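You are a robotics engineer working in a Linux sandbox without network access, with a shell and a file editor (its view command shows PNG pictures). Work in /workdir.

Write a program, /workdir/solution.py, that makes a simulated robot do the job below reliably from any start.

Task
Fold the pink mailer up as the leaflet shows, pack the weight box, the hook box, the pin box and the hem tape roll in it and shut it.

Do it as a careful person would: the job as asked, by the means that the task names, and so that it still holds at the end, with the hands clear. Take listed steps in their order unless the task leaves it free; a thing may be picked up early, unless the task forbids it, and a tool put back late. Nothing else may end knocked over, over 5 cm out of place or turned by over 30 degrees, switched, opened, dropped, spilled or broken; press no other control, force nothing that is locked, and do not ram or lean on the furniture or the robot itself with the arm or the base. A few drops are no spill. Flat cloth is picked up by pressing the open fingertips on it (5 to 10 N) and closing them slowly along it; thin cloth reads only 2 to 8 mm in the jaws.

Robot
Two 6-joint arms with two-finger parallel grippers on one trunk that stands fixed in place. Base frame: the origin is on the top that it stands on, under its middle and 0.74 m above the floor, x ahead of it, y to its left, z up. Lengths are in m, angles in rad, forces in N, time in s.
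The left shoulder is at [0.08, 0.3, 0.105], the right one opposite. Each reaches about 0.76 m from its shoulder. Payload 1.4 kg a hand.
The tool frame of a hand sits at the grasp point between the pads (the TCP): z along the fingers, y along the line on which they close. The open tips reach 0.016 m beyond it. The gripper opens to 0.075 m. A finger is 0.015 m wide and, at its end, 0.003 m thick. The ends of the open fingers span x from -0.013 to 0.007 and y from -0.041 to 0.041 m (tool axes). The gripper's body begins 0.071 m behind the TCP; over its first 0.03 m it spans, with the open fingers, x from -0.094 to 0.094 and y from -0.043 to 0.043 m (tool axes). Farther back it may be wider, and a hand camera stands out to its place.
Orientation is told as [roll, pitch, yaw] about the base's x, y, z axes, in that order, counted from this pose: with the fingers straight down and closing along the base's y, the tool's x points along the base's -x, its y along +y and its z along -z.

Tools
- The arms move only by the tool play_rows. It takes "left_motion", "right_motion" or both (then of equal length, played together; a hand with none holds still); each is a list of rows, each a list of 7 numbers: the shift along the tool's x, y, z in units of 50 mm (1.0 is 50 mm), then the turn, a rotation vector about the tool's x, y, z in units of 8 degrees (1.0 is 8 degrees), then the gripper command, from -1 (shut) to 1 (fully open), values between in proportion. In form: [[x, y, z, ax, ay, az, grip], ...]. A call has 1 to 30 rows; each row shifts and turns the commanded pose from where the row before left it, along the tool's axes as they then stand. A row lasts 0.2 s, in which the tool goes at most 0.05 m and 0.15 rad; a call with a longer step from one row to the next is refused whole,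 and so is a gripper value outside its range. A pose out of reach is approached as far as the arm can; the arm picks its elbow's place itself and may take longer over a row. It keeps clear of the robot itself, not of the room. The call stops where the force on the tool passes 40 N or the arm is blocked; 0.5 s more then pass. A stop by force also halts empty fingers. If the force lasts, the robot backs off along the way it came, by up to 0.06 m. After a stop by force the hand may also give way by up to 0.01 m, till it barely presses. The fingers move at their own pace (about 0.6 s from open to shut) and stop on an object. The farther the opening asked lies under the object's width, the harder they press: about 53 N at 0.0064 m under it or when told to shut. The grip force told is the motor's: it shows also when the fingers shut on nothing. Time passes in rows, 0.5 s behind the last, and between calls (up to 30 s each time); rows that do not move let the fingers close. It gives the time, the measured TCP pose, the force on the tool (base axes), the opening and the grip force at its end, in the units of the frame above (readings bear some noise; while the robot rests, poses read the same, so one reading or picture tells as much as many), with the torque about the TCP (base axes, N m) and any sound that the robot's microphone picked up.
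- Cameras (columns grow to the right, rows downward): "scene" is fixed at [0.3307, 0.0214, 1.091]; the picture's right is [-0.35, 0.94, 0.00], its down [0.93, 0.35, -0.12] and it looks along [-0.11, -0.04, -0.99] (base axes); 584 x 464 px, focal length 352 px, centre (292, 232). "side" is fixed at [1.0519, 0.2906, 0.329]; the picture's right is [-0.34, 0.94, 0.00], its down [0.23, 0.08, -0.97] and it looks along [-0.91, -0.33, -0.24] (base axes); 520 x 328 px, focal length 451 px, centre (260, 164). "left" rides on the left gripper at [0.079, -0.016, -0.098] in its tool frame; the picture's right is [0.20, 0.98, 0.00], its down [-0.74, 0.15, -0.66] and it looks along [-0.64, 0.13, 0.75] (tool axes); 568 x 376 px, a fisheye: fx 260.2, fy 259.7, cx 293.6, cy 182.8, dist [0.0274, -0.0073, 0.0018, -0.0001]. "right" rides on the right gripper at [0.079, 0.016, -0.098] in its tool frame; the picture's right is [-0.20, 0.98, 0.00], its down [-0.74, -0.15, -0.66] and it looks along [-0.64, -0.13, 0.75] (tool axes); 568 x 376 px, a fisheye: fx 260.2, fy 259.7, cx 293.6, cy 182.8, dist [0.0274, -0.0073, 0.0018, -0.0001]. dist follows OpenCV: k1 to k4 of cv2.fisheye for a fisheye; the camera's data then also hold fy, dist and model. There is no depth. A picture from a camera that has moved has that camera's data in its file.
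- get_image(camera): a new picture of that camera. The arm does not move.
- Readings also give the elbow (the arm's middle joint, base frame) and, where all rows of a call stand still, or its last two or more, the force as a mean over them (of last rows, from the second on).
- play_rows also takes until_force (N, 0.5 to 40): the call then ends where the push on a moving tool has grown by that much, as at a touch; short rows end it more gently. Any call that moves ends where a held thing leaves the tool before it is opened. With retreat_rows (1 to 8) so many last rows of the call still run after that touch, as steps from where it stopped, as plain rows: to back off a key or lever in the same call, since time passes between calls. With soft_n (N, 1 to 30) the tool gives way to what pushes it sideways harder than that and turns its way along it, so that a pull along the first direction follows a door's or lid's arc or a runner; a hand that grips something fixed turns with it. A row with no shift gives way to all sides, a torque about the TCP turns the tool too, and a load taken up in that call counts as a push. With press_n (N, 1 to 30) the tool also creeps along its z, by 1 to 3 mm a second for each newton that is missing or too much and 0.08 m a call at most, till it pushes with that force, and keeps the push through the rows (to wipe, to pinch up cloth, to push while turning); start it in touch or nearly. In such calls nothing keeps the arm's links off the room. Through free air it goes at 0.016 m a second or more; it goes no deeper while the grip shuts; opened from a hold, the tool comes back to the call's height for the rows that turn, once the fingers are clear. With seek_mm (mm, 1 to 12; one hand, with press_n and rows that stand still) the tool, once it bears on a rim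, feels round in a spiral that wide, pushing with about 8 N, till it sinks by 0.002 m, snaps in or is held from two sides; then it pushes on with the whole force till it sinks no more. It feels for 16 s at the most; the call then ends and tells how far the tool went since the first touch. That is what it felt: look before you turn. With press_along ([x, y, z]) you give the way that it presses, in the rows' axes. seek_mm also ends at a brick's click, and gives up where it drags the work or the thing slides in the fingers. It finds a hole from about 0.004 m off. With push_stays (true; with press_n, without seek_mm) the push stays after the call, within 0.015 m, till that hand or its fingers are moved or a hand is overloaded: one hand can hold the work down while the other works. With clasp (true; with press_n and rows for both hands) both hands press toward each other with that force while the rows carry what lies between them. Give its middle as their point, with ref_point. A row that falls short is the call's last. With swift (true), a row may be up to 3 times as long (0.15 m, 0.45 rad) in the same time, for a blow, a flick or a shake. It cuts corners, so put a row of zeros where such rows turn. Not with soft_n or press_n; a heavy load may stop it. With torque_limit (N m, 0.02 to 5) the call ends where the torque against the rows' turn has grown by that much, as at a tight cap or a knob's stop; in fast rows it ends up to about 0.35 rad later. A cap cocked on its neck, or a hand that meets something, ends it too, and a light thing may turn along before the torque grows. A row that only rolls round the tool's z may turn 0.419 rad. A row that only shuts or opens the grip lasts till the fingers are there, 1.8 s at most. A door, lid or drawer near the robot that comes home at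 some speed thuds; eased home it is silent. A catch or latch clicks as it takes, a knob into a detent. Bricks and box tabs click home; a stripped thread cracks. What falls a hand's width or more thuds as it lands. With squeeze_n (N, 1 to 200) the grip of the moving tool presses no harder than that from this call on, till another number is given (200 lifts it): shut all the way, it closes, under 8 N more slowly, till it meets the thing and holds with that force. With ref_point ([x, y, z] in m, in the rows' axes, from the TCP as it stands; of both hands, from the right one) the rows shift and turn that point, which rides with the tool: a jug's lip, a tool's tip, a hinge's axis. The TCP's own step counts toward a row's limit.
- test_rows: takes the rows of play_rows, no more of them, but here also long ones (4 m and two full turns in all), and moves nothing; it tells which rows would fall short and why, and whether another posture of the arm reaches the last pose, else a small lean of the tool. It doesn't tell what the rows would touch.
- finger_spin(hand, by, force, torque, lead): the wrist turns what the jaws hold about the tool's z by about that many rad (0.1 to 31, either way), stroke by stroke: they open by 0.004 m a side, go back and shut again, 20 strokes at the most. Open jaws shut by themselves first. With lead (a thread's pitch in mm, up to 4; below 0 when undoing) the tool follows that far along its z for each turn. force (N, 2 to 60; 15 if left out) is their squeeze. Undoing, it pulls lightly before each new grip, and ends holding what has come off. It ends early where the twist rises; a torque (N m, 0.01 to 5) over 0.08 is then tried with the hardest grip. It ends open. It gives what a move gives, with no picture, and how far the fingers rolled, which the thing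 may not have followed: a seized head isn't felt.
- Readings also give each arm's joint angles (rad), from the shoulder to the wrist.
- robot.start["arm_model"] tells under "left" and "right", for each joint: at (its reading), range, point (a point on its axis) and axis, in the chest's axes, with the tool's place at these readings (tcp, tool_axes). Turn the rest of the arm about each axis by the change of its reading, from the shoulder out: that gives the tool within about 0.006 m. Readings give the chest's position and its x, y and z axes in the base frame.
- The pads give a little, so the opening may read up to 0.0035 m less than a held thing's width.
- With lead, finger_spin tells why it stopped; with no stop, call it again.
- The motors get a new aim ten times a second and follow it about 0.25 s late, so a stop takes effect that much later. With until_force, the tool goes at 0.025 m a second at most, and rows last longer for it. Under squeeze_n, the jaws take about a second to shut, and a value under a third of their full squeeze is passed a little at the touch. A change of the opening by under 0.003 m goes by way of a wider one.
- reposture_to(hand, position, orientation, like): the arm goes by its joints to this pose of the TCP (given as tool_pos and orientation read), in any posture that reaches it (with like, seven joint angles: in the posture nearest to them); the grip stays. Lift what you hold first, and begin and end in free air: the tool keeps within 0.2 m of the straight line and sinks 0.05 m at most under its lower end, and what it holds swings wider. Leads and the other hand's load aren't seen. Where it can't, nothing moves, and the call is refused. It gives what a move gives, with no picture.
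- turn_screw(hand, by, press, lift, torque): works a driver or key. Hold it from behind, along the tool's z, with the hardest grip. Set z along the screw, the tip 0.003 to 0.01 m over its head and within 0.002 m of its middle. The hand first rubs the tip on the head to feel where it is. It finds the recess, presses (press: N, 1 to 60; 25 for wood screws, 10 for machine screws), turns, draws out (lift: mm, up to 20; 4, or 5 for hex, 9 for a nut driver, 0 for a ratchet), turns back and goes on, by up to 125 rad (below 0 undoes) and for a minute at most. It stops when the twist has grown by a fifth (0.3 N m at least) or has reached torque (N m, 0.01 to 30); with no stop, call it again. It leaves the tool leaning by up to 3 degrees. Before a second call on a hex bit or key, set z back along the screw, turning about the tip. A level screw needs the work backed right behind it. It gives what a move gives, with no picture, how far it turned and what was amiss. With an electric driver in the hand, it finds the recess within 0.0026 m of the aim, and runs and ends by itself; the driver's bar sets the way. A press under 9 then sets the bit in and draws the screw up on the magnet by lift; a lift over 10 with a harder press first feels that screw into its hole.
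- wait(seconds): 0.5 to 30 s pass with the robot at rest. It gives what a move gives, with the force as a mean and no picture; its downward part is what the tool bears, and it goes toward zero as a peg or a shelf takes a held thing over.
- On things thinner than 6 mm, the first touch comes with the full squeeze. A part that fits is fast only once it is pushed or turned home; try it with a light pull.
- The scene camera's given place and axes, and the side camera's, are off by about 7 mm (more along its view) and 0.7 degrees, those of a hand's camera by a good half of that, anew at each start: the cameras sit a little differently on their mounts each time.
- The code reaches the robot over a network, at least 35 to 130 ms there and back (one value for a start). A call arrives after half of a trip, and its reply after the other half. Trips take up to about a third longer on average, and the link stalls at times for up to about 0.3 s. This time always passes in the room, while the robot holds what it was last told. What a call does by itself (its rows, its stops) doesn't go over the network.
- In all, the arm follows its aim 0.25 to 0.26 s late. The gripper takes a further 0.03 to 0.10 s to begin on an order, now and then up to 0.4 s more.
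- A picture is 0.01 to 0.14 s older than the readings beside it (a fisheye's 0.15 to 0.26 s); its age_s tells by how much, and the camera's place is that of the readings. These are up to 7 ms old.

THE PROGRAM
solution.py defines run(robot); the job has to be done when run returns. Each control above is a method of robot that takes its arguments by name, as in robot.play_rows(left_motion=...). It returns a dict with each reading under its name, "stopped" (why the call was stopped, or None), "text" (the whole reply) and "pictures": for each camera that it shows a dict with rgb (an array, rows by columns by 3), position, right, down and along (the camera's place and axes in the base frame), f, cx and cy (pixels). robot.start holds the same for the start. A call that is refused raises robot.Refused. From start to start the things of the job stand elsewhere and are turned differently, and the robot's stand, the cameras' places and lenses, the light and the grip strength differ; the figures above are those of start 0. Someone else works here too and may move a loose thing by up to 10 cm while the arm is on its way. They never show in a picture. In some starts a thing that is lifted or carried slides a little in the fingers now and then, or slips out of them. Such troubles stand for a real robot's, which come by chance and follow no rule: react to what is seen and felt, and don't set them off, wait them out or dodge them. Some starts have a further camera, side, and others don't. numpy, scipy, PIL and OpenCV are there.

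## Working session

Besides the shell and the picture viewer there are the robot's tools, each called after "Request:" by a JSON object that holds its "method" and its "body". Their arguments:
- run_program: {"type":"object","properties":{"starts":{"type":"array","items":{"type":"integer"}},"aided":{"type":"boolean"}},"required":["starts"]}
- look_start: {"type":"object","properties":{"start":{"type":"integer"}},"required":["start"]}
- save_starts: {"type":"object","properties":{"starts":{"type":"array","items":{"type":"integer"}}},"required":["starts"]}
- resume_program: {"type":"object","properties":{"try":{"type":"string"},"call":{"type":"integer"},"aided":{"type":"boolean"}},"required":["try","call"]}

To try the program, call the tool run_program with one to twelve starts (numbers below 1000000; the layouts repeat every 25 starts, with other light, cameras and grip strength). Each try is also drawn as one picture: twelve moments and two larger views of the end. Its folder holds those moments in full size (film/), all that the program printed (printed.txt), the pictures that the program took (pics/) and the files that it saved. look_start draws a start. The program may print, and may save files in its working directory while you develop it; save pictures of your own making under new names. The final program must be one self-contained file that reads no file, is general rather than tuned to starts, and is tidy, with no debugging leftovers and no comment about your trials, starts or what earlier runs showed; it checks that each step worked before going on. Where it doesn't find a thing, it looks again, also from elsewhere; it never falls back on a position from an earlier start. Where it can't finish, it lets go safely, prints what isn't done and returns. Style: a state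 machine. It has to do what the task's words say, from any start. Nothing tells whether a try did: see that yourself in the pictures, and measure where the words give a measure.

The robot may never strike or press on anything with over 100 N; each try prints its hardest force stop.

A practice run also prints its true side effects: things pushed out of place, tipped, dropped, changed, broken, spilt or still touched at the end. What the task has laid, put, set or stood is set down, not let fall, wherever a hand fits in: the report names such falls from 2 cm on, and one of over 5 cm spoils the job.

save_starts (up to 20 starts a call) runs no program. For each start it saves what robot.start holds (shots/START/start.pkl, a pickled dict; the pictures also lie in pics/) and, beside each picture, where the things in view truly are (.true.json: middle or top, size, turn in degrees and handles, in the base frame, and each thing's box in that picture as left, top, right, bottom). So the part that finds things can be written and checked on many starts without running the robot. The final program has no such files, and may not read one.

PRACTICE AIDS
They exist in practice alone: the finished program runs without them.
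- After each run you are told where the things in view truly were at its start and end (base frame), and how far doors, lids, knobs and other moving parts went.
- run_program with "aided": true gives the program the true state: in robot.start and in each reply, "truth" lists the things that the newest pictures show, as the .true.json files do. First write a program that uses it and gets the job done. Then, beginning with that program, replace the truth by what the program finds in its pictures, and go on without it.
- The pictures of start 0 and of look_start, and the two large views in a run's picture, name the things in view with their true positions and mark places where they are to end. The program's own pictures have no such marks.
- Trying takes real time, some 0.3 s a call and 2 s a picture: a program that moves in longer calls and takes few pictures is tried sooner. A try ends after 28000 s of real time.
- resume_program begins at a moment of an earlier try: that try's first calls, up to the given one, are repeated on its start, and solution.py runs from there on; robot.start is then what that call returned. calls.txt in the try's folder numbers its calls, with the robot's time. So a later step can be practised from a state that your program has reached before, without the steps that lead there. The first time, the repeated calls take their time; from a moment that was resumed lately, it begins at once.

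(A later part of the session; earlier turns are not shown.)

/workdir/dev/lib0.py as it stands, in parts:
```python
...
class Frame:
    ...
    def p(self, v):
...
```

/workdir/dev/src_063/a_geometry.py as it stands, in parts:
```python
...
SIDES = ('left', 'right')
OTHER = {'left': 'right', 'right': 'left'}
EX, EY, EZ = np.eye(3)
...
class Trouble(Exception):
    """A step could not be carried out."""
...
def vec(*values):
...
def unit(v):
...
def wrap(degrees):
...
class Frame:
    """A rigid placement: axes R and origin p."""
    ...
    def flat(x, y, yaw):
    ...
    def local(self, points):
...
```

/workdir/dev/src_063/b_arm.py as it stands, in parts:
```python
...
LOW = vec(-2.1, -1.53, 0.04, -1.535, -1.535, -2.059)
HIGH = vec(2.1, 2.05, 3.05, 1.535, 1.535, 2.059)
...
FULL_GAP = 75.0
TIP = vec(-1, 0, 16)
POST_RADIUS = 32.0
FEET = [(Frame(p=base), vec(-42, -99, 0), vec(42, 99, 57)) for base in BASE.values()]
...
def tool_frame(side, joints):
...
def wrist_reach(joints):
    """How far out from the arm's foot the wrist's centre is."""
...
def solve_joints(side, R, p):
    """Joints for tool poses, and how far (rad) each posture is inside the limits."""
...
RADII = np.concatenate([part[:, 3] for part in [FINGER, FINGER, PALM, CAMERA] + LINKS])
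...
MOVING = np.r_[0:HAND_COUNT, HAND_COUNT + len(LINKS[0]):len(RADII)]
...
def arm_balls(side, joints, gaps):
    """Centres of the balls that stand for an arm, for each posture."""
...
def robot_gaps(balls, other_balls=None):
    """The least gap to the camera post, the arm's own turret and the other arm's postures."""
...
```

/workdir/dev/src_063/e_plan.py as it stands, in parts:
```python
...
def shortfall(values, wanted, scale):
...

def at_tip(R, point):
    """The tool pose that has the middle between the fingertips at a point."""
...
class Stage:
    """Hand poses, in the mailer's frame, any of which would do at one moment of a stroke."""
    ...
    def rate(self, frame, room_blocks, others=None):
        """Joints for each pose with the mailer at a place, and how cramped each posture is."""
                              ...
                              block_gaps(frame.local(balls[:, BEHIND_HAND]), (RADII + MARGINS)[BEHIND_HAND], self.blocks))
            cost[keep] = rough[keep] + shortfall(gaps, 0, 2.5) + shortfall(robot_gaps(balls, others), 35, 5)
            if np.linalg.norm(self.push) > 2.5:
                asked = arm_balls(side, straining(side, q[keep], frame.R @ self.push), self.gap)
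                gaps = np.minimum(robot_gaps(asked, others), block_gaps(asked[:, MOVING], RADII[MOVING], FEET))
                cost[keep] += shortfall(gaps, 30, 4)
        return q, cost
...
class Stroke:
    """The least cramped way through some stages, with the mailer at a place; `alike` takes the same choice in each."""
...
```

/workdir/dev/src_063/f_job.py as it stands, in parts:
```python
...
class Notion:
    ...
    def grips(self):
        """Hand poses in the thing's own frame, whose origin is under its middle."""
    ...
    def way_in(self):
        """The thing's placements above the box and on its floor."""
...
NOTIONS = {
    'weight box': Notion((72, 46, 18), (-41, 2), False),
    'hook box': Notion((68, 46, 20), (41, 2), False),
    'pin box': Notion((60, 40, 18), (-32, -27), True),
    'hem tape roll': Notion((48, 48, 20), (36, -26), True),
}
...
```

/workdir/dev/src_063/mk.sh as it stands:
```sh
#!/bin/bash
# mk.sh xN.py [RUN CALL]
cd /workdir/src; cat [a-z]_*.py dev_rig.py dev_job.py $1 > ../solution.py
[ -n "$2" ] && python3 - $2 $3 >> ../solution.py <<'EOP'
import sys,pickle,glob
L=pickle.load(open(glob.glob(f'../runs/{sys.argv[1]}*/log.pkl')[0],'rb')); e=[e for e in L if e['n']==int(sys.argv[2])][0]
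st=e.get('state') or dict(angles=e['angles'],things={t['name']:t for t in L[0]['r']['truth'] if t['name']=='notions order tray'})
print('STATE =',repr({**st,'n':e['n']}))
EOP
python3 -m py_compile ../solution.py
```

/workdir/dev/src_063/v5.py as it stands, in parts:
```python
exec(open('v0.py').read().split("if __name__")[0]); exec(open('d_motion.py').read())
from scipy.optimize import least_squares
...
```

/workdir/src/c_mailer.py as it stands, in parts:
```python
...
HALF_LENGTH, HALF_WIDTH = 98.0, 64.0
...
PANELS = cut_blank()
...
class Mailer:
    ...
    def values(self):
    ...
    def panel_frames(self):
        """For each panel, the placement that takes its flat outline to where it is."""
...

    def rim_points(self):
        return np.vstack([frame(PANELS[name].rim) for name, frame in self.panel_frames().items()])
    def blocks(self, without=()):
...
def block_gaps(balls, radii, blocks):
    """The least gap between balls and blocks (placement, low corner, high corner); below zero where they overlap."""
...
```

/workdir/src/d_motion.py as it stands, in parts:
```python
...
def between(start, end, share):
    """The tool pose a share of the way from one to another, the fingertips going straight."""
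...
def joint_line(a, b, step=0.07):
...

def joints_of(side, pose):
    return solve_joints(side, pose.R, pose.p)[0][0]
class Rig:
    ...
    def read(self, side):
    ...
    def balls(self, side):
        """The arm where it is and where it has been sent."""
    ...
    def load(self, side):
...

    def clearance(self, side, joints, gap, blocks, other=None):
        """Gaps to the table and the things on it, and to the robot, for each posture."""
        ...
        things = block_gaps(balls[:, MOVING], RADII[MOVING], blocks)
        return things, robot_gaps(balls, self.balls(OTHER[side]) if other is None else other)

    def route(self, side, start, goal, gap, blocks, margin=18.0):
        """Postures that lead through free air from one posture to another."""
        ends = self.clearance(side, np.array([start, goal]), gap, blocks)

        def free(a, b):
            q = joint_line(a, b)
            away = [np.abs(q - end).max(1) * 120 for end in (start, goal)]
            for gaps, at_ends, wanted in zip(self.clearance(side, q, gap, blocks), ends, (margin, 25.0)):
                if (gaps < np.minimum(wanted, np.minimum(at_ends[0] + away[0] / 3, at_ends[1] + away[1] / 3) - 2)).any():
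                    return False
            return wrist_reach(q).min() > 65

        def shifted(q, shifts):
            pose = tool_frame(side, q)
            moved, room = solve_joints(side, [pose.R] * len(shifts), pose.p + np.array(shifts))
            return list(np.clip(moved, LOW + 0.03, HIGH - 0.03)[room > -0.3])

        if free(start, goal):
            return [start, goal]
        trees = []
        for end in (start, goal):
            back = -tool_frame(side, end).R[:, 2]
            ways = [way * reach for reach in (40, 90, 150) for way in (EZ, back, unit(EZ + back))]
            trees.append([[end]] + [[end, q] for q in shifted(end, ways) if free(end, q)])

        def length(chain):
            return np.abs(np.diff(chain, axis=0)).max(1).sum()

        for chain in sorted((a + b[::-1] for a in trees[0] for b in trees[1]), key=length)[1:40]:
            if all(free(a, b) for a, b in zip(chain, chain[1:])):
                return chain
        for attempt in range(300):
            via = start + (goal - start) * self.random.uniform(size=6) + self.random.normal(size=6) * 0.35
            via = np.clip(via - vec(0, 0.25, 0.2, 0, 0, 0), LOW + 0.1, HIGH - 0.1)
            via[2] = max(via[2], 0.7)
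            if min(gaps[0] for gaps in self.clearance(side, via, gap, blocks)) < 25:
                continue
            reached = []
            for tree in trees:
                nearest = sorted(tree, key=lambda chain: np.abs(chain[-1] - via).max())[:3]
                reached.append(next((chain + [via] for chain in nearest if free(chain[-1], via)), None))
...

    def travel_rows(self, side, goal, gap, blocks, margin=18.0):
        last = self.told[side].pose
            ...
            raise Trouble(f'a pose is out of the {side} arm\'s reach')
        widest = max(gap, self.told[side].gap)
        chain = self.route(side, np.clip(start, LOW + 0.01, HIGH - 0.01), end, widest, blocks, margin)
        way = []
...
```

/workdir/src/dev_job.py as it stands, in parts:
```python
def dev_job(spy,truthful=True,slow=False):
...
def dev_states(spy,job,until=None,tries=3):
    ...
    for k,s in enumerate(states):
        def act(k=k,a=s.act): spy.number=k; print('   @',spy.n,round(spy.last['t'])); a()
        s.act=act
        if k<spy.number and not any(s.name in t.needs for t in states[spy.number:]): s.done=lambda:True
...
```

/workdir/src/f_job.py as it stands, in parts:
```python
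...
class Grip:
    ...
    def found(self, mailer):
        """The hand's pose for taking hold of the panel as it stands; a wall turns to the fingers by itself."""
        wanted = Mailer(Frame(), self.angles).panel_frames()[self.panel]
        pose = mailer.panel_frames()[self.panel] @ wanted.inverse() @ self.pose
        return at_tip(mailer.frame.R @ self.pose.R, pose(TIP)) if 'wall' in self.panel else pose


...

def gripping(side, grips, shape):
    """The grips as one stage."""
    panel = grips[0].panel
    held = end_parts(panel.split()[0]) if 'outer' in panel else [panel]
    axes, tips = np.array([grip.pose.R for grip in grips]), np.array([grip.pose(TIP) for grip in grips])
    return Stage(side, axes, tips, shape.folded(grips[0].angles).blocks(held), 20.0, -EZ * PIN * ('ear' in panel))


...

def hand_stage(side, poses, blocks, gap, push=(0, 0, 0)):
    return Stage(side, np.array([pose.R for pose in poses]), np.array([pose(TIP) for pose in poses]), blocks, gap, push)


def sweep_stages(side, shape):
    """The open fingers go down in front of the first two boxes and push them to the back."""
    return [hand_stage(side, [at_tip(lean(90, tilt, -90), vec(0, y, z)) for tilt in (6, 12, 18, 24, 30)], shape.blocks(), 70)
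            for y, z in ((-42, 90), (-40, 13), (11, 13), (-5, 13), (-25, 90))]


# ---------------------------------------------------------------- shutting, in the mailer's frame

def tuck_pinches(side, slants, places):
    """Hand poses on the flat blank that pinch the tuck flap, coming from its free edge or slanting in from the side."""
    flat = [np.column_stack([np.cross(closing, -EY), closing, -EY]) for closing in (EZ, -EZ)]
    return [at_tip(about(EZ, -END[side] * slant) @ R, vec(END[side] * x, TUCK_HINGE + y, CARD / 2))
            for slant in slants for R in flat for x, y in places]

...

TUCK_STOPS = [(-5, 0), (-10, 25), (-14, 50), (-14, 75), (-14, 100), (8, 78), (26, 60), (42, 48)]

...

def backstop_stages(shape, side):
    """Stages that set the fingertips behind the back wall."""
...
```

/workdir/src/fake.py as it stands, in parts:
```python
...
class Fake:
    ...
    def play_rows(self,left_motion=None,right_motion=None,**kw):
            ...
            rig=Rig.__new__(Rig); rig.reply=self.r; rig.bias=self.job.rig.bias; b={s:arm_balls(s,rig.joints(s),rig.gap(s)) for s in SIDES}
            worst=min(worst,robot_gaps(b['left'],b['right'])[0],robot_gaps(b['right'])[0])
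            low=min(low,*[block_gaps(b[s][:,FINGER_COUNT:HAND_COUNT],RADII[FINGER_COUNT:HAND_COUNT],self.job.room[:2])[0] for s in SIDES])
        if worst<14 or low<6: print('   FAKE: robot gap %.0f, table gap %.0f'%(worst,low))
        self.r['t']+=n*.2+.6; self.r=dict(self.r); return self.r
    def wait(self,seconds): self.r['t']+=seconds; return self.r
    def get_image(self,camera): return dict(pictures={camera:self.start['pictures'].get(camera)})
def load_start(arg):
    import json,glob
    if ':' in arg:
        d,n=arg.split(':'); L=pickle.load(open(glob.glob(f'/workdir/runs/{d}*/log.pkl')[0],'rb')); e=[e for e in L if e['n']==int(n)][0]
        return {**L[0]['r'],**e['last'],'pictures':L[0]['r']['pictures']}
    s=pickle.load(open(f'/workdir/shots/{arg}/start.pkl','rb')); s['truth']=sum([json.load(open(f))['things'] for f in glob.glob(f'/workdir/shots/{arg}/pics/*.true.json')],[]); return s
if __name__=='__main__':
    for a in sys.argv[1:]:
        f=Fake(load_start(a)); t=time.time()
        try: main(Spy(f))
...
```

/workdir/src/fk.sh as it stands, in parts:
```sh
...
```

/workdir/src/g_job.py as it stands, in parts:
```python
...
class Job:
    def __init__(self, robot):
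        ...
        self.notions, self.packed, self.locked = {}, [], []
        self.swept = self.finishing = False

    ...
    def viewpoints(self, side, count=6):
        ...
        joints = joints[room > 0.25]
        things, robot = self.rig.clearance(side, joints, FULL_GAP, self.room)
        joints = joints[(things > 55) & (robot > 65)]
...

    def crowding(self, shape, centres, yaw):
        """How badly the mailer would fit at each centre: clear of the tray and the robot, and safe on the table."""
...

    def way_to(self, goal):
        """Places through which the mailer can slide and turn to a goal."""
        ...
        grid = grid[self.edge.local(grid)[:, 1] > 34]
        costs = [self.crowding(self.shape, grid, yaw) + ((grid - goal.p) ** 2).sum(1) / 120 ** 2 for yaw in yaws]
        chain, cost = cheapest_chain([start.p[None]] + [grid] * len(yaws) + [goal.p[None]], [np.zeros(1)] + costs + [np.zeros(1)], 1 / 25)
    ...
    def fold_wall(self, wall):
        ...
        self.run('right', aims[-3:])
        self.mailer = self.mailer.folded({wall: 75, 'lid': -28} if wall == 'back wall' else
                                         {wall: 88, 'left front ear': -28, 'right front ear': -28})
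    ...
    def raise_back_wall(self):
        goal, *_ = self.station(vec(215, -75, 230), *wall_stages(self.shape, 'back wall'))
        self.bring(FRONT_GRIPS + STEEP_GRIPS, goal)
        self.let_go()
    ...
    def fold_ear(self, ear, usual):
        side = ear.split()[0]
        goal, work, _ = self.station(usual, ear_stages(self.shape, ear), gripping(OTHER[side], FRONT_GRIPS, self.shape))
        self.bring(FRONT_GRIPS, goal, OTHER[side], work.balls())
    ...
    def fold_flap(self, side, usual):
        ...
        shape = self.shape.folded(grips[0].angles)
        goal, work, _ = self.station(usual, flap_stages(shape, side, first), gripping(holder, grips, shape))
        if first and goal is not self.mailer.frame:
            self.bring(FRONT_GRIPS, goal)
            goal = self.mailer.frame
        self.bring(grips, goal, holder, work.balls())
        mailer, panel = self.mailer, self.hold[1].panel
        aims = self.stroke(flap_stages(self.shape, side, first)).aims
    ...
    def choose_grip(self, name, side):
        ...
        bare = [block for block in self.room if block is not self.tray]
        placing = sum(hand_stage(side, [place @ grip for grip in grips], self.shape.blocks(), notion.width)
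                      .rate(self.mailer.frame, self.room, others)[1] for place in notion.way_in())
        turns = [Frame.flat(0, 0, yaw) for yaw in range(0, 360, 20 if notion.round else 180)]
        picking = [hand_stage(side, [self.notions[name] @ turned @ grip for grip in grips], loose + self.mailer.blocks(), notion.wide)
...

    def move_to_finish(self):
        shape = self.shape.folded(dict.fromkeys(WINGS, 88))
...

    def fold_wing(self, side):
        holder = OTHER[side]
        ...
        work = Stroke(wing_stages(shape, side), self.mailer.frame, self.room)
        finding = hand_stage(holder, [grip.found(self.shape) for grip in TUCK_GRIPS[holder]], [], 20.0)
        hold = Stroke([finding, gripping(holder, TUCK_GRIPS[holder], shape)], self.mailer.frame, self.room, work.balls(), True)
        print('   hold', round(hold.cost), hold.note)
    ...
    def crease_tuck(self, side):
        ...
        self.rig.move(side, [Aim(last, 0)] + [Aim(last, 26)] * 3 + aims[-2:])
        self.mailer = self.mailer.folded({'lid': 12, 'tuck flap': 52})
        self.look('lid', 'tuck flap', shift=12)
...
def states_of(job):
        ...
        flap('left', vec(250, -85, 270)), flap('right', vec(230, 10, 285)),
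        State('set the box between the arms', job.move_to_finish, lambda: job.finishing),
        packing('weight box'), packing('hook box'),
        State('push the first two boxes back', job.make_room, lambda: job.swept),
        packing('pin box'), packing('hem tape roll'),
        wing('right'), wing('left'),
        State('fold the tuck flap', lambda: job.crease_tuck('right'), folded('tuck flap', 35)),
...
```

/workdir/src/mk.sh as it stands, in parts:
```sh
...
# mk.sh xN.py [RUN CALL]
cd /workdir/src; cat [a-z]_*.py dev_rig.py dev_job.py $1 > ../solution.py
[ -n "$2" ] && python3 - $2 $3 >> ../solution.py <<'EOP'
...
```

```bash
cd /workdir/src; python3 - <<'E'
s=open('fake.py').read()
s=s.replace("""def load_start(arg):
    import json,glob
""","""def load_start(arg):
    import json,glob
    global STATE
    if '@' in arg:
        STATE,r=pickle.load(open(f'/tmp/fk_{arg}.pkl','rb')); s=load_start(arg.split('@')[0]); s.pop('truth'); STATE.update(last={},lens={c:dict(d,shape=d['rgb'].shape) for c,d in s['pictures'].items()}); return {**s,**r}
""")
s=s.replace("""        return {**L[0]['r'],**e['last'],'pictures':L[0]['r']['pictures']}""","""        r={**L[0]['r'],**e['last']}; r.pop('truth',0); STATE={**e['state'],'last':{},'lens':{c:dict(d,shape=np.shape(d['rgb'])) for c,d in r['pictures'].items()}}; return r""")
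s=s.replace("f=Fake(load_start(a)); t=time.time()","f=Fake(load_start(a)); t=time.time(); f.name=a")
s=s.replace("    def wait(","""    def keep(self,spy):
        if self.name.isdigit(): pickle.dump((spy.state(),{k:v for k,v in self.r.items() if k not in('pictures','truth')}),open(f'/tmp/fk_{self.name}@{spy.number}.pkl','wb'))
    def wait(""")
open('fake.py','w').write(s)
s=open('dev_job.py').read()
s=s.replace("""        def act(k=k,a=s.act): spy.number=k; print('   @',spy.n,round(spy.last['t'])); a()
""","""        def act(k=k,a=s.act,s=s):
            spy.number=k; print('   @',k,spy.n,round(spy.last['t']))
            if hasattr(spy.robot,'T') and s.tries==1: spy.robot.keep(spy)
            try: a()
            except Trouble as e: print('   in',[x.name for x in traceback.extract_tb(e.__traceback__)][2:]); raise
""")
open('dev_job.py','w').write(s)
E
./mk.sh x4.py; cut -c1-170 /tmp/fake_9.txt | sed -n '7,40p'; echo; grep -v FAKE /tmp/fake_8.txt | cut -c1-170 | sed -n '7,45p'; echo; tail -22 /tmp/fake_4.txt | cut -c1-150
```

```text
   stroke right 5 0 0 0 0 0 0 0 0 0 0 0 0 0 0 36>112 c-148 | 48>117 c-148 | 36>112 c-148 | 24>105 c-148
fold up the back wall
   @ 78 111
   station 61 89 [195. -55.] 230 work 16 hold 26
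   way 49
   legs 60.0 [('left', '32>-160 c-6', [-50.0, -57.0, 35.0], 10), ('right', '30>173 c2', [-50.0, -67.0, 36.0], 5)]
   press 26 26 24>-100 c35
   stroke right 16 0 0 0 2 2 1 0 1 0 0 0 0 0 0 60>64 c144 | 60>80 c150 | 60>94 c170 | 60>94 c-176 | 60>109 c-156 | 48>122 c-135 | 36>117 c-133
fold in the right front ear
   @ 120 182
   station 3 19 [240. -55.] 290 work 9 hold 0
   way 51
   legs 86.0 [('right', '4>90 c0', [-50.0, -67.0, 36.0], 6), ('left', '16>14 c178', [-50.0, -67.0, 36.0], 1)]
   stroke right 9 1 1 0 0 0 0 0 1 1 0 0 48>110 c92 | 48>92 c100 | 36>87 c127 | 36>110 c124
fold in the right back ear
   @ 151 228
   station 51 34 [240. -55.] 290 work 34 hold 0
   legs 0.0 [('left', '16>14 c178', [-50.0, -67.0, 36.0], 1)]
   stroke right 34 3 6 2 1 1 0 0 0 0 0 0 60>110 c-176 | 60>110 c165 | 48>110 c157 | 48>92 c156 | 48>74 c151 | 48>56 c162 | 48>56 c-177 | 48>56 c-149 | 48>56 c-115
fold in the left front ear
   @ 158 242
   station 1 26 [240. -55.] 290 work 26 hold 0
   legs 0.0 [('right', '16>165 c1', [50.0, -67.0, 36.0], 1)]
   stroke left 26 4 6 3 1 0 0 0 0 0 0 0 48>-69 c-11 | 36>-47 c-16 | 36>-69 c5 | 36>-69 c24 | 36>-69 c45 | 48>-69 c62 | 48>-69 c92 | 48>-69 c127
  no free way for the left arm
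fold in the left front ear
   @ 175 258
   station 1 26 [240. -55.] 290 work 26 hold 0
   legs 0.0 [('right', '16>165 c1', [50.0, -67.0, 36.0], 1)]
   stroke left 26 4 6 3 1 0 0 0 0 0 0 0 48>-69 c-11 | 36>-47 c-16 | 36>-69 c5 | 36>-69 c24 | 36>-69 c45 | 48>-69 c62 | 48>-69 c92 | 48>-69 c127
  no free way for the left arm
LEFT ['fold in the left front ear']
9 robot time 268 cpu 19.0

   stroke right 8 0 0 0 0 0 0 0 0 0 0 0 0 0 0 48>81 c-176 | 60>89 c-175 | 48>99 c-154 | 36>112 c-128 | 24>105 c-125
fold up the back wall
   @ 79 112
   station 61 60 [ 175. -115.] 230 work 29 hold 20
   way 4
   legs 60.0 [('left', '32>-160 c-6', [50.0, -57.0, 35.0], 7), ('right', '16>165 c1', [-50.0, -67.0, 36.0], 8)]
   press 19 19 24>-100 c35
   stroke right 29 0 0 0 3 5 2 2 0 0 0 0 0 0 0 60>64 c102 | 60>80 c129 | 60>80 c150 | 60>94 c123 | 60>109 c68 | 48>122 c104 | 36>140 c104 | 36>117 c80
fold in the right front ear
   @ 123 193
   station 2 28 [220. -75.] 290 work 18 hold 0
   way 80
   legs 121.0 [('right', '16>14 c-1', [-50.0, -67.0, 36.0], 5), ('left', '16>14 c178', [-50.0, -67.0, 36.0], 2)]
   stroke right 18 9 3 0 0 0 0 0 1 1 0 0 48>110 c127 | 48>92 c132 | 36>87 c127 | 36>110 c124
fold in the right back ear
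   @ 156 235
   station 12 33 [220. -75.] 290 work 33 hold 0
   legs 0.0 [('left', '16>14 c178', [-50.0, -67.0, 36.0], 1)]
   stroke right 33 3 6 2 1 1 0 0 0 0 0 0 60>110 c-176 | 60>110 c165 | 48>110 c157 | 48>92 c156 | 48>74 c151 | 48>56 c162 | 48>56 c-177 | 48>56 c-149 | 48>56 c-115
fold in the left front ear
   @ 163 249
   station 19 30 [ 250. -155.] 270 work 12 hold 3
   way 5
   legs 6.0 [('left', '16>14 c178', [-50.0, -67.0, 36.0], 4), ('right', '30>173 c2', [50.0, -67.0, 36.0], 1)]
   stroke left 12 3 0 0 0 0 0 0 0 0 0 0 48>-72 c99 | 48>-54 c92 | 48>-54 c67 | 48>-72 c67 | 48>-90 c72 | 48>-90 c107
fold in the left back ear
   @ 186 276
   station 61 42 [ 250. -155.] 270 work 39 hold 3
   legs 6.0 [('right', '30>173 c2', [50.0, -67.0, 36.0], 1)]
   stroke left 39 0 2 6 4 1 0 0 0 0 0 0 48>-108 c170 | 48>-90 c175 | 48>-72 c-162 | 48>-54 c-139 | 48>-36 c-151 | 48>-36 c-175 | 48>-36 c152 | 48>-36 c118
roll in the left wall
   @ 194 292
   station 61 53 [ 230. -145.] 255 work 30 hold 4
   way 1
   legs 0.0 [('left', '16>14 c178', [-50.0, -67.0, 36.0], 2)]
   legs 9.0 [('right', '25>90 c-90', [95.0, 20.0, 26.0], 1)]
   stroke left 30 0 1 0 0 0 0 0 0 3 1 1 1 56>-90 c174 | 58>-90 c175 | 38>-64 c177 | 37>-26 c171 | 36>-19 c167 | 36>-18 c166
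   ! 247 None ['heard: click']
roll in the right wall

   placed 1
push the first two boxes back
   @ 298 430
   stroke left 34 0 33 1 0 0 18>2 c-178
pack the pin box
   @ 303 440
   grip pin box 21.0 24>-49 c131
   seen [0. 0. 0.] 0 1
   placed 1
pack the hem tape roll
   @ 317 465
   grip hem tape roll 2.0 12>-51 c129
   seen [0. 0. 0.] 0 1
   placed 1
fold the right lid wing
   @ 331 492
  a place is out of reach
fold the right lid wing
   @ 337 499
  a place is out of reach
LEFT ['fold the right lid wing']
4 robot time 499 cpu 32.4
```

```bash
cd /workdir/src; ./fk.sh 4 9 8 0 11 17 >/dev/null; grep -B3 -A1 '^   in' /tmp/fake_{4,0,11}.txt | cut -c1-160 | cut -d: -f2- | head -40; grep -A12 'between the arms' /tmp/fake_0.txt | cut -c1-120; python3 - <<'E'
import pickle,glob
for r,n in (('052',139),('055',178),('055',150)):
    L=pickle.load(open(glob.glob(f'../runs/{r}*/log.pkl')[0],'rb')); e=[e for e in L if e['n']==n][0]; print(r,n,{k:round(v) for k,v in e['angles'].items() if k in('lid','tuck flap','back wall','left lid wing','right lid wing')},e['state']['things']['pink mailer']['centre'])
E
```

```text
/tmp/fake_4.txt-   placed 1
/tmp/fake_4.txt-fold the right lid wing
/tmp/fake_4.txt-   @ 15 331 492
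   in ['fold_wing', '__init__']
/tmp/fake_4.txt-  a place is out of reach
/tmp/fake_4.txt-fold the right lid wing
/tmp/fake_4.txt-   @ 15 337 499
   in ['fold_wing', '__init__']
/tmp/fake_4.txt-  a place is out of reach
--
/tmp/fake_0.txt-   placed 1
/tmp/fake_0.txt-pack the hook box
/tmp/fake_0.txt-   @ 11 279 371
   in ['pack', 'approach', 'choose_grip']
/tmp/fake_0.txt-  the hook box is out of reach
/tmp/fake_0.txt-pack the hook box
/tmp/fake_0.txt-   @ 11 285 376
   in ['pack', 'approach', 'choose_grip']
/tmp/fake_0.txt-  the hook box is out of reach
--
/tmp/fake_11.txt-   way 3
/tmp/fake_11.txt-   legs 0.0 [('left', '30>6 c177', [-50.0, -67.0, 36.0], 5)]
/tmp/fake_11.txt-   stroke right 13 2 0 0 0 0 0 0 0 0 0 0 36>87 c151 | 36>65 c127 | 36>87 c100 | 36>110 c95
   in ['fold_ear', 'go', 'travel', 'travel_rows', 'route']
/tmp/fake_11.txt-  no free way for the right arm
--
/tmp/fake_11.txt-   stroke right 104 4 3 6 17 36 18 10 6 3 0 75>108 c85 | 75>103 c149 | 78>98 c171 | 83>93 c179 | 89>92 c-178 | 90>92 c-178
/tmp/fake_11.txt-shut the lid
/tmp/fake_11.txt-   @ 18 423 641
   in ['shut', 'stroke', '__init__']
/tmp/fake_11.txt-  a place is out of reach
/tmp/fake_11.txt-shut the lid
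/tmp/fake_11.txt-   @ 18 429 649
   in ['shut', 'stroke', '__init__']
/tmp/fake_11.txt-  a place is out of reach
set the box between the arms
   @ 9 258 350
   station 16 27 [305.   0.] 272 work 6 hold 11
   way 3
   legs 0.0 [('left', '0>0 c-90', [-94.0, -25.0, 32.0], 3)]
   ! 259 None ['heard: click']
pack the weight box
   @ 10 267 357
   grip weight box 1.0 12>-42 c138
   seen [0. 0. 0.] 0 1
   placed 1
pack the hook box
   @ 11 279 371
052 139 {'back wall': 89, 'lid': -21, 'tuck flap': -1, 'left lid wing': -1, 'right lid wing': 0} [0.248, 0.034, 0.002]
055 178 {'back wall': 88, 'lid': -21, 'tuck flap': -1, 'left lid wing': 0, 'right lid wing': 0} [0.304, -0.002, 0.002]
055 150 {'back wall': 88, 'lid': -21, 'tuck flap': -1, 'left lid wing': 0, 'right lid wing': 0} [0.304, -0.002, 0.002]
```

```bash
cd /workdir/src; python3 - <<'E'
s=open('fake.py').read()
s=s.replace("""            worst=min(worst,robot_gaps(b['left'],b['right'])[0],robot_gaps(b['right'])[0])
""","""            g=[robot_gaps(b['left'])[0],robot_gaps(b['right'])[0],robot_gaps(b['left'],b['right'])[0]+.01]
            if min(g)<worst: worst=min(g); who=['left','right','both'][np.argmin(g)],k,n,[rig.read(s).p.round().tolist() for s in SIDES]
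""").replace("%(worst,low))","%(worst,low),who,[x.name for x in __import__('traceback').extract_stack()][5:-4])")
open('fake.py','w').write(s)
E
export OMP_NUM_THREADS=1; python3 fake.py 8@7 | grep FAKE | head -4 | cut -c1-200;  python3 fake.py 17@3 | grep FAKE | head -2 | cut -c1-200; python3 fake.py 11@1 | grep FAKE | head -2 | cut -c1-200
cat > /tmp/dbg.py <<'E'
import sys; A=sys.argv[1:]; sys.argv=sys.argv[:1]; __name__='x'; exec(open('fake.py').read())
f=Fake(load_start(A[0])); f.name='x'; spy=Spy(f); job=dev_job(spy); rig=job.rig
def why(side,q,gap,blocks):
    b=arm_balls(side,q,gap); g=[(round(float(block_gaps(b[:,MOVING],RADII[MOVING],[k])[0])),n) for n,k in zip(['table','tray','footL','footR']+list(PANELS),blocks)]
    print(np.degrees(q).round(),sorted(g)[:3],'self',robot_gaps(b).round(),'other',robot_gaps(b,rig.balls(OTHER[side])).round(),'reach',wrist_reach(q).round())
old=rig.route
def route(side,a,b,gap,blocks,margin=18.):
    try: return old(side,a,b,gap,blocks,margin)
    except Trouble: why(side,a,gap,blocks); why(side,b,gap,blocks); raise SystemExit
rig.route=route
exec(A[1])
E
python3 /tmp/dbg.py 9@5 "dev_states(spy,job)" | tail -2;python3 /tmp/dbg.py 11@3 "dev_states(spy,job)" | tail -2; python3 /tmp/dbg.py 0@11 "
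n=NOTIONS['hook box']; print(job.notions['hook box'].p,job.notions['hook box'].yaw)
for y in (0,180):
  for g in n.grips():
    P=job.notions['hook box']@Frame.flat(0,0,y)@g; q,r=solve_joints('left',P.R,P.p); P2=job.mailer.frame@n.way_in()[1]@g
    if r[0]>0: print(y,describe(P.R),r.round(2)*100,100*solve_joints('left',P2.R,P2.p)[1],end=' '); why('left',q[0],70,job.room+job.mailer.blocks())"
```

```text
   FAKE: robot gap -5, table gap 79 ('right', 2, 3, [[337.0, 289.0, 200.0], [198.0, -255.0, 27.0]]) ['<lambda>', 'fold_flap', 'move']
   FAKE: robot gap -19, table gap 76 ('right', 1, 2, [[337.0, 289.0, 200.0], [192.0, -261.0, 22.0]]) ['<lambda>', 'fold_flap', 'move']
   FAKE: robot gap -19, table gap 66 ('right', 0, 15, [[344.0, 277.0, 185.0], [192.0, -261.0, 22.0]]) ['<lambda>', 'fold_flap', 'go', 'travel']
   FAKE: robot gap -19, table gap 14 ('right', 0, 6, [[306.0, 111.0, 75.0], [192.0, -261.0, 22.0]]) ['<lambda>', 'fold_flap', 'together']
   FAKE: robot gap 1, table gap 78 ('left', 6, 14, [[87.0, 29.0, 51.0], [339.0, -290.0, 199.0]]) ['<lambda>', 'fold_ear', 'bring', 'carry', 'move']
   FAKE: robot gap 42, table gap -0 ('both', 5, 7, [[197.0, 159.0, -18.0], [209.0, 69.0, -20.0]]) ['raise_front_wall', 'fold_wall', 'run', 'move']
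[ 12. -11. 101.  75.  38.  87.] [(56, 'footL'), (113, 'table'), (148, 'left lid wing')] self [183.] other [183.] reach [234.]
[-113.  -24.  169.   -4.  -30.  100.] [(3, 'left front ear'), (4, 'table'), (33, 'left outer wall')] self [15.] other [15.] reach [150.]
[-12. -11. 101.  75. -38. -87.] [(56, 'footR'), (113, 'table'), (147, 'right front ear')] self [183.] other [183.] reach [234.]
[-10. -19. 152.  52. -36.  23.] [(13, 'right front ear'), (21, 'table'), (49, 'right outer wall')] self [28.] other [28.] reach [147.]
[410. 164.   5.] -49.00000000000001
0 36>-49 c131 [88.] [110.8] [-15.   7. 125.  17.  19.  29.] [(-15, 'tray'), (-9, 'left lid wing'), (11, 'table')] self [171.] other [171.] reach [313.]
0 24>-49 c131 [95.] [86.8] [-19.  14. 112.  33.  12.  28.] [(-14, 'tray'), (-12, 'left lid wing'), (-5, 'lid')] self [177.] other [177.] reach [345.]
0 12>-49 c131 [69.] [59.2] [-22.  23.  98.  49.   6.  27.] [(-18, 'left lid wing'), (-12, 'tray'), (6, 'lid')] self [172.] other [172.] reach [379.]
0 0>0 c131 [42.] [29.7] [-24.  34.  82.  64.  -0.  25.] [(-15, 'left lid wing'), (-11, 'tray'), (5, 'tuck flap')] self [152.] other [152.] reach [414.]
0 12>131 c131 [13.] [-7.4] [-26.  47.  64.  80.  -5.  23.] [(-12, 'tray'), (-8, 'left lid wing'), (-3, 'tuck flap')] self [111.] other [111.] reach [448.]
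180 36>-49 c131 [88.] [-65.7] [-15.   7. 125.  17.  19.  29.] [(-15, 'tray'), (-9, 'left lid wing'), (11, 'table')] self [171.] other [171.] reach [313.]
180 24>-49 c131 [95.] [-57.] [-19.  14. 112.  33.  12.  28.] [(-14, 'tray'), (-12, 'left lid wing'), (-5, 'lid')] self [177.] other [177.] reach [345.]
180 12>-49 c131 [69.] [-49.2] [-22.  23.  98.  49.   6.  27.] [(-18, 'left lid wing'), (-12, 'tray'), (6, 'lid')] self [172.] other [172.] reach [379.]
180 0>0 c131 [42.] [-42.5] [-24.  34.  82.  64.  -0.  25.] [(-15, 'left lid wing'), (-11, 'tray'), (5, 'tuck flap')] self [152.] other [152.] reach [414.]
180 12>131 c131 [13.] [-37.3] [-26.  47.  64.  80.  -5.  23.] [(-12, 'tray'), (-8, 'left lid wing'), (-3, 'tuck flap')] self [111.] other [111.] reach [448.]
```

```bash
cd /workdir/src; python3 - <<'E'
s=open('d_motion.py').read()
a=s.index("    def route(self"); b=s.index("    def travel_rows")
s=s[:a]+'''    def route(self, side, start, goal, gap, blocks, margin=18.0):
        """Postures that lead through free air from one posture to another."""
        other = self.balls(OTHER[side])
        ends = self.clearance(side, np.array([start, goal]), gap, blocks, other)

        def advance(a, b):
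            """The last posture on the straight way that is reached freely."""
            q = joint_line(a, b)
            away = [np.abs(q - end).max(1) * 40 for end in (start, goal)]
            free = wrist_reach(q) > 65
            for gaps, at_ends, wanted in zip(self.clearance(side, q, gap, blocks, other), ends, (margin, 25.0)):
                free &= gaps >= np.minimum(wanted, np.minimum(at_ends[0] + away[0], at_ends[1] + away[1]) - 2)
            return b if free.all() else q[max(0, free.argmin() - 1)]

        def shifted(q, shifts):
            pose = tool_frame(side, q)
            moved, room = solve_joints(side, [pose.R] * len(shifts), pose.p + np.array(shifts))
            return list(np.clip(moved, LOW + 0.03, HIGH - 0.03)[room > -0.3])

        def shortened(chain):
            if len(chain) < 3:
                return chain
            k = next((k for k in range(len(chain) - 1, 1, -1) if advance(chain[0], chain[k]) is chain[k]), 1)
            return chain[:1] + shortened(chain[k:])

        if advance(start, goal) is goal:
            return [start, goal]
        trees = []
        for end in (start, goal):
            back = -tool_frame(side, end).R[:, 2]
            ways = [way * reach for reach in (40, 90, 150) for way in (EZ, back, unit(EZ + back))]
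            trees.append([[end]] + [[end, q] for q in shifted(end, ways) if advance(end, q) is q])
        joined = sorted(((a, b) for a in trees[0] for b in trees[1]), key=lambda pair: joint_length(pair[0] + pair[1][::-1]))
        for a, b in joined[1:40]:
            if advance(a[-1], b[-1]) is b[-1]:
                return a + b[::-1]
        for attempt in range(600):
            via = start + (goal - start) * self.random.uniform(size=6) + self.random.normal(size=6) * 0.4
            via = np.clip(via - vec(0, 0.25, 0.2, 0, 0, 0), np.maximum(LOW + 0.1, vec(-3, -3, 0.7, -3, -3, -3)), HIGH - 0.1)
            chains = {}
            for k in (attempt % 2, 1 - attempt % 2):
                nearest = min(trees[k], key=lambda chain: np.abs(chain[-1] - via).sum())
                aim, via = via, advance(nearest[-1], via)
                chains[k] = nearest + [via]
                if np.abs(via - nearest[-1]).max() > 0.03:
                    trees[k].append(chains[k])
            if via is aim:
                return shortened(chains[0] + chains[1][-2::-1])
        raise Trouble(f'no free way for the {side} arm')

'''+s[b:]
s=s.replace('''def joints_of(side''','''def joint_length(chain):
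    return np.abs(np.diff(chain, axis=0)).max(1).sum()


def joints_of(side''')
s=s.replace("""        widest = max(gap, self.told[side].gap)
""","").replace("end, widest, blocks","end, gap, blocks")
s=s.replace("def clearance(self, side, joints, gap, blocks, other=None):","def clearance(self, side, joints, gap, blocks, other):").replace("robot_gaps(balls, self.balls(OTHER[side]) if other is None else other)","robot_gaps(balls, other)")
open('d_motion.py','w').write(s)

s=open('e_plan.py').read()
s=s.replace("""+ shortfall(robot_gaps(balls, others), 35, 5)
""","""+ cramped(robot_gaps(balls, others), 35)
""").replace("cost[keep] += shortfall(gaps, 30, 4)","cost[keep] += cramped(gaps, 32)")
s=s.replace("def at_tip(","""def cramped(gaps, wanted):
    return shortfall(gaps, wanted, 5) + shortfall(gaps, wanted - 14, 0.8)


def at_tip(""")
open('e_plan.py','w').write(s)

s=open('c_mailer.py').read()
s=s.replace("""    def rim_points(self):""","""    def balance(self):
        \"\"\"The card's centre of mass.\"\"\"
        frames = self.panel_frames()
        return np.average([frames[name](panel.low + panel.high) / 2 + frames[name].p / 2 for name, panel in PANELS.items()], 0,
                          [np.prod(panel.high - panel.low) for panel in PANELS.values()])

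    def rim_points(self):""").replace("frames[name](panel.low + panel.high) / 2 + frames[name].p / 2","frames[name]((panel.low + panel.high) / 2)")
open('c_mailer.py','w').write(s)

s=open('f_job.py').read()
s=s.replace("""        return at_tip(mailer.frame.R @ self.pose.R, pose(TIP)) if 'wall' in self.panel else pose
""","""        share = 1 if 'wall' in self.panel else 0.5 if 'tuck' in self.panel else 0
        return at_tip(between(pose, mailer.frame @ self.pose, share).R, pose(TIP))
""").replace("a wall turns to the fingers by itself.","a wall or flap turns to the fingers by itself.")
s=s.replace('''def gripping(side, grips, shape):
    """The grips as one stage."""
    panel = grips[0].panel
    held = end_parts(panel.split()[0]) if 'outer' in panel else [panel]
    axes, tips = np.array([grip.pose.R for grip in grips]), np.array([grip.pose(TIP) for grip in grips])
    return Stage(side, axes, tips, shape.folded(grips[0].angles).blocks(held), 20.0, -EZ * PIN * ('ear' in panel))
''','''def hand_stage(side, poses, blocks, gap, push=(0, 0, 0)):
    return Stage(side, np.array([pose.R for pose in poses]), np.array([pose(TIP) for pose in poses]), blocks, gap, push)


def held_panels(grip):
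    return end_parts(grip.panel.split()[0]) if 'outer' in grip.panel else [grip.panel]


def gripping(side, grips, shape):
    """The grips as one stage."""
    return hand_stage(side, [grip.pose for grip in grips], shape.folded(grips[0].angles).blocks(held_panels(grips[0])), 20.0)


def finding(side, grips, shape, push=(0, 0, 0)):
    """The grips on the panel as it stands, as one stage."""
    return hand_stage(side, [grip.found(shape) for grip in grips], shape.blocks(held_panels(grips[0])), 20.0, push)
''')
s=s.replace('''def hand_stage(side, poses, blocks, gap, push=(0, 0, 0)):
    return Stage(side, np.array([pose.R for pose in poses]), np.array([pose(TIP) for pose in poses]), blocks, gap, push)


def sweep_stages''','''def placing_stages(side, notion, shape):
    return [hand_stage(side, [place @ grip for grip in notion.grips()], shape.blocks(), notion.width) for place in notion.way_in()]


def sweep_stages''')
s=s.replace("backstop_stages(shape, side):","backstop_stages(shape, side):")
open('f_job.py','w').write(s)

s=open('g_job.py').read()
a=s.index("    def crowding("); b=s.index("    def way_to(")
s=s[:a]+'''    def crowding(self, centres, yaw, headroom=False):
        """How badly the mailer would fit at each centre: clear of the tray and the robot, and safe on the table.

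        With `headroom`, a hand needs room over the tray.
        """
        turned, shape = Frame.flat(0, 0, yaw), self.shape
        points = turned(shape.rim_points()) + centres[:, None]
        raised = points[:, points[0, :, 2] > 6]
        robot = np.minimum(np.linalg.norm(raised[..., :2], axis=-1).min(1) - POST_RADIUS, block_gaps(raised, 0, FEET))
        tray = block_gaps(points * [1, 1, not headroom], 35 * headroom, [self.tray])
        inside = np.min([self.edge.local(centres + turned(point))[:, 1] - least
                         for point, least in ((vec(0, -20, 0), 36), (shape.balance(), 32), (vec(0, HALF_WIDTH, 0), 4))], 0)
        return shortfall(robot, 28, 3) + shortfall(tray, 14, 2.5 + 2 * headroom) + shortfall(inside, 0, 2)

    def station(self, usual, tasks, headroom=False):
        """The place, near the usual one, where the hands have most room; and the strokes of the first task there.

        A task is the worker's stages, whether it takes the same choice in each, and the holder's stages.
        """
        here = self.mailer.frame
        grid = np.mgrid[-100:101:20, -160:161:20, 0:1].reshape(3, -1).T + vec(*usual[:2], 0)
        yaws = usual[2] + np.arange(-60, 61, 15)
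        places = np.vstack([[*here.p[:2], usual[2] + wrap(here.yaw - usual[2])]] + [grid + EZ * yaw for yaw in yaws])
        priors = np.hstack([self.crowding(here.p[None], here.yaw, headroom) / 2] + [self.crowding(grid, yaw, headroom) for yaw in yaws])
        priors[1:] += 8 + (((places[1:] - usual) / vec(35, 45, 15)) ** 2).sum(1)
        hopes, best = priors.copy(), (np.inf,)
        for tried in range(45):
            k = hopes.argmin()
            if best[0] < hopes[k] + 15 * len(tasks):
                break
            frame, strokes = Frame.flat(*places[k]) if k else here, []
            try:
                for stages, alike, holding in tasks:
                    strokes.append(Stroke(stages, frame, self.room, None, alike))
                    if holding and priors[k] + strokes[-1].cost < best[0]:
                        strokes.append(Stroke(holding, frame, self.room, strokes[-1].balls(), True))
                cost = sum(stroke.cost for stroke in strokes)
            except Trouble:
                cost = np.inf
            best = min(best, (priors[k] + cost, frame, strokes), key=lambda choice: choice[0])
            near = np.maximum(0, 1 - np.linalg.norm((places - places[k]) / vec(70, 70, 35), axis=1))
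            hopes = np.maximum(hopes, priors + min(cost, 150) * near)
            hopes[k] = np.inf
        if best[0] > 500:
            raise Trouble('there is no room for the hands')
        print('   station', tried, round(best[0]), best[1].p[:2], round(best[1].yaw % 360), [round(s.cost) for s in best[2]])
        return best[1], *best[2][:2]

'''+s[b:]
s=s.replace("self.crowding(self.shape, grid, yaw)","self.crowding(grid, yaw)")
s=s.replace("things, robot = self.rig.clearance(side, joints, FULL_GAP, self.room)","things, robot = self.rig.clearance(side, joints, FULL_GAP, self.room, self.rig.balls(OTHER[side]))")
s=s.replace("""        goal, *_ = self.station(vec(215, -75, 230), *wall_stages(self.shape, 'back wall'))
""","""        stages, holding = wall_stages(self.shape, 'back wall')
        goal, *_ = self.station(vec(215, -75, 230), [(stages, False, [holding])])
""")
s=s.replace("self.station(usual, ear_stages(self.shape, ear), gripping(OTHER[side], FRONT_GRIPS, self.shape))","self.station(usual, [(ear_stages(self.shape, ear), False, [gripping(OTHER[side], FRONT_GRIPS, self.shape)])])")
s=s.replace("""        goal, work, _ = self.station(usual, flap_stages(shape, side, first), gripping(holder, grips, shape))
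        if first and goal is not self.mailer.frame:
            self.bring(FRONT_GRIPS, goal)
            goal = self.mailer.frame
        self.bring(grips, goal, holder, work.balls())
""","""        straight = self.shape.folded({'back wall': 91})
        holds = [finding(holder, grips, state, -EZ * PIN) for state in (straight, straight.moved(rolled(side, 10)))]
        goal, work, hold = self.station(usual, [(flap_stages(shape, side, first), False, holds)])
        if first and goal is not self.mailer.frame:
            self.bring(FRONT_GRIPS, goal)
            goal = self.mailer.frame
        self.bring([grips[hold.chain[0]]] if first else grips, goal, holder, work.balls())
""")
s=s.replace("""        placing = sum(hand_stage(side, [place @ grip for grip in grips], self.shape.blocks(), notion.width)
                      .rate(self.mailer.frame, self.room, others)[1] for place in notion.way_in())
""","""        placing = sum(stage.rate(self.mailer.frame, self.room, others)[1] for stage in placing_stages(side, notion, self.shape))
""")
a=s.index("    def move_to_finish"); b=s.index("    def fold_wing")
s=s[:a]+'''    def move_box(self, usual, tasks, headroom=False):
        """Slide the folded box to where the tasks can be done, unless they can where it stands."""
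        goal, *_ = self.station(usual, tasks, headroom)
        if goal is not self.mailer.frame:
            side = self.hold[0] if self.hold else 'left'
            self.bring(END_GRIPS[side], goal)
        self.let_go()

    def move_to_pack(self):
        tasks = [(placing_stages('left', notion, self.shape), True, None) for notion in NOTIONS.values()]
        self.move_box(vec(265, -20, 280), tasks + [(sweep_stages('left', self.shape), True, None)], True)
        self.placed_for = 'packing'

    def move_to_finish(self):
        winged = self.shape.folded(dict.fromkeys(WINGS, 88))
        tasks = [(tuck_stages(winged, 'right'), True, None), (shut_stages(winged.folded(CREASED), 'right'), True, None)]
        tasks += [(self.tuck_holding(side), True, None) for side in SIDES]
        self.move_box(vec(285, 0, 275), tasks)
        self.placed_for = 'shutting'

    def tuck_holding(self, side):
        return [finding(side, TUCK_GRIPS[side], self.shape), gripping(side, TUCK_GRIPS[side], self.shape)]

'''+s[b:]
s=s.replace("""        finding = hand_stage(holder, [grip.found(self.shape) for grip in TUCK_GRIPS[holder]], [], 20.0)
        hold = Stroke([finding, gripping(holder, TUCK_GRIPS[holder], shape)], self""","""        hold = Stroke(self.tuck_holding(holder), self""")
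s=s.replace("self.swept = self.finishing = False","self.swept, self.placed_for = False, None")
s=s.replace("""        State('set the box between the arms', job.move_to_finish, lambda: job.finishing),
""","""        State('set the box near the tray', job.move_to_pack, lambda: job.placed_for is not None),
""").replace("""        wing('right'), wing('left'),""","""        State('set the box between the arms', job.move_to_finish, lambda: job.placed_for == 'shutting'),
        wing('right'), wing('left'),""")
s=s.replace("self.mailer.folded({'lid': 12, 'tuck flap': 52})","self.mailer.folded(CREASED)")
open('g_job.py','w').write(s)
s=open('f_job.py').read()
s=s.replace("TUCK_STOPS = [","CREASED = {'lid': 12, 'tuck flap': 52}\nTUCK_STOPS = [")
open('f_job.py','w').write(s)
E
sed -i "s/'lid': -28} if wall/'lid': -22} if wall/" g_job.py; ./mk.sh x4.py; time ./fk.sh 4 0 1 6 8 9 11 12 17 18
```

```text
 pack the weight box: FAKE: out of reach left [-0.22, -0.32, 0.78, 1.43, 0.14, -0.52]
 set the box between the arms: there is no room for the hands
 set the box between the arms: there is no room for the hands
 set the box between the arms: LEFT ['set the box between the arms']
 set the box between the arms: 4 robot time 503 cpu 30.5
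 fold up the back wall: no free way for the right arm
 set the box between the arms: station 44 205 [285. 20.] 275 [112, 31, 1, 52]
 fold the tuck flap: stroke right 112 1 0 0 0 0 0 0 1 63 47 45>100 c-90 | 47>8
 shut the lid: LEFT []
 shut the lid: 0 robot time 636 cpu 32.4
 set the box between the arms: there is no room for the hands
 set the box between the arms: there is no room for the hands
 set the box between the arms: LEFT ['set the box between the arms']
 set the box between the arms: 1 robot time 505 cpu 26.5
 set the box between the arms: there is no room for the hands
 set the box between the arms: there is no room for the hands
 set the box between the arms: LEFT ['set the box between the arms']
 set the box between the arms: 6 robot time 503 cpu 26.6
 fold up the back wall: FAKE: out of reach right [-0.44, -0.72, 1.63, 1.26, -0.35, 0.09]
 fold in the right front ear: way 80
 fold in the right front ear: FAKE: robot gap 7, table gap 93 ('right', 6, 16, [[337.0, 289.0, 200.0], [70.0, -5.0, 53.0]]) ['<lambda>', 'fold_ear', '
 set the box between the arms: there is no room for the hands
 set the box between the arms: there is no room for the hands
 set the box between the arms: LEFT ['set the box between the arms']
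 set the box between the arms: 8 robot time 508 cpu 30.2
 fold up the back wall: station 28 78 [195. 5.] 245 [16, 11]
 fold up the back wall: way 103
 fold in the right front ear: FAKE: robot gap 13, table gap 78 ('left', 5, 13, [[88.0, 58.0, 49.0], [339.0, -290.0, 199.0]]) ['<lambda>', 'fold_ear', 
 roll in the left wall: station 44 100 [250. -65.] 255 [42, 10]
 set the box near the tray: station 3 98 [ 245. -100.] 250 [0, 29, 6, 3, 44]
 set the box between the arms: station 31 124 [285. -60.] 260 [20, 29, 54, 0]
 shut the lid: LEFT []
 shut the lid: 9 robot time 660 cpu 38.3
 fold up the front wall: press 442 442 24>-30 c20
 fold up the front wall: FAKE: robot gap 30, table gap 4 ('both', 5, 8, [[203.0, 156.0, -18.0], [230.0, 90.0, -19.0]]) ['raise_front_wall', 'fold_wall
 set the box near the tray: FAKE: robot gap 6, table gap 79 ('left', 6, 7, [[154.0, 106.0, 90.0], [230.0, -54.0, 115.0]]) ['move_to_pack', 'move_box',
 pack the weight box: FAKE: robot gap 6, table gap 124 ('left', 0, 9, [[154.0, 106.0, 90.0], [249.0, -78.0, 115.0]]) ['<lambda>', 'pack', 'park', 'go'
 set the box between the arms: there is no room for the hands
 set the box between the arms: there is no room for the hands
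 set the box between the arms: LEFT ['set the box between the arms']
 set the box between the arms: 11 robot time 507 cpu 28.5
 fold up the back wall: no free way for the right arm
 set the box near the tray: station 1 79 [265. -80.] 280 [0, 4, 6, 13, 46]
 set the box between the arms: station 36 105 [285. 0.] 275 [13, 31, 1, 52]
 shut the lid: LEFT []
 shut the lid: 12 robot time 690 cpu 38.7
 set the box between the arms: station 31 102 [285. -40.] 265 [19, 30, 52, 1]
 fold the right lid wing: FAKE: out of reach left [-0.74, -0.28, 0.69, 1.44, 0.66, 0.9]
 fold the right lid wing: FAKE: out of reach left [-0.74, -0.28, 0.69, 1.44, 0.67, 0.91]
 shut the lid: LEFT []
 shut the lid: 17 robot time 651 cpu 27.9
 fold up the back wall: FAKE: out of reach right [-0.92, -0.64, 1.49, 1.44, -0.83, 0.96]
 roll in the right wall: FAKE: out of reach right [-0.21, -0.76, 1.68, 1.05, -0.48, -0.56]
 set the box near the tray: station 1 79 [225. -80.] 280 [0, 3, 6, 13, 46]
 pack the weight box: FAKE: out of reach left [-0.95, -0.45, 1.04, 1.39, -0.11, 0.06]
 set the box between the arms: there is no room for the hands
 set the box between the arms: there is no room for the hands
 set the box between the arms: LEFT ['set the box between the arms']
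 set the box between the arms: 18 robot time 513 cpu 25.5
real	2m44.225s
user	5m5.024s
sys	0m2.115s
```

```bash
cd /workdir/src; python3 - <<'E'
s=open('e_plan.py').read()
s=s.replace("shortfall(gaps, wanted - 14, 0.8)","shortfall(gaps, 15, 0.7)")
open('e_plan.py','w').write(s)
s=open('d_motion.py').read()
s=s.replace("free = wrist_reach(q) > 65","free = wrist_reach(q) > min(85, wrist_reach([start, goal]).min() - 1)").replace("vec(-3, -3, 0.7, -3, -3, -3)","vec(-3, -0.5, 0.9, -3, -3, -3)")
open('d_motion.py','w').write(s)
E
./mk.sh x4.py; export OMP_NUM_THREADS=1; python3 /tmp/dbg.py 4@15 "
sh=job.shape; w=sh.folded(dict.fromkeys(WINGS,88)); T=[tuck_stages(w,'right'),shut_stages(w.folded(CREASED),'right'),job.tuck_holding('left'),job.tuck_holding('right')]
print([round(s.cost.min()) for t in T for s in t])
def c(t,F):
    try: return str(round(Stroke(t,F,job.room,None,True).cost))
    except Trouble: return '-'
for x in (245,275,305):
  for y in (-60,0,60,120):
    print(x,y,*['%18s'%'/'.join(c(t,Frame.flat(x,y,yaw)) for t in T) for yaw in (255,270,285,300,315)])
"
```

```text
[0, 0, 0, 0, 0, 0, 0, 0, 0, 0, 0, 0, 0, 0, 0, 0, 0, 0, 0, 0, 0, 0, 0, 0, 0, 0, 0]
245 -60       4237/16/52/0           -/30/0/1        -/103/0/132            -/-/0/-            -/-/0/-
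245 0       3974/30/53/0        4037/29/0/0          -/33/0/53            -/-/0/-            -/-/0/-
245 60      3784/91/132/0        2252/29/1/0          -/33/0/52            -/-/0/-            -/-/0/-
245 120        6697/39/-/0        380/41/4/52           86/-/0/-           83/-/0/-            -/-/0/-
275 -60         584/29/-/0          -/31/52/4            -/-/0/-            -/-/0/-            -/-/0/-
275 0       765/29/132/0         538/30/3/3        104/-/0/132            -/-/0/-            -/-/0/-
275 60         341/29/-/0         84/30/4/52            -/-/0/-            -/-/0/-            -/-/0/-
275 120        1277/30/-/0        83/-/131/52            6/-/1/-           99/-/0/-            -/-/0/-
305 -60           5/29/-/0          -/32/52/5            -/-/0/-            -/-/0/-            -/-/0/-
305 0           9/29/-/0         5/31/52/52        106/121/0/-            -/-/0/-            -/-/0/-
305 60          86/29/-/0          5/32/5/52           10/-/0/-            -/-/0/-            -/-/0/-
305 120          91/-/-/52          13/-/-/53           82/-/2/-            -/-/0/-            -/-/0/-
```

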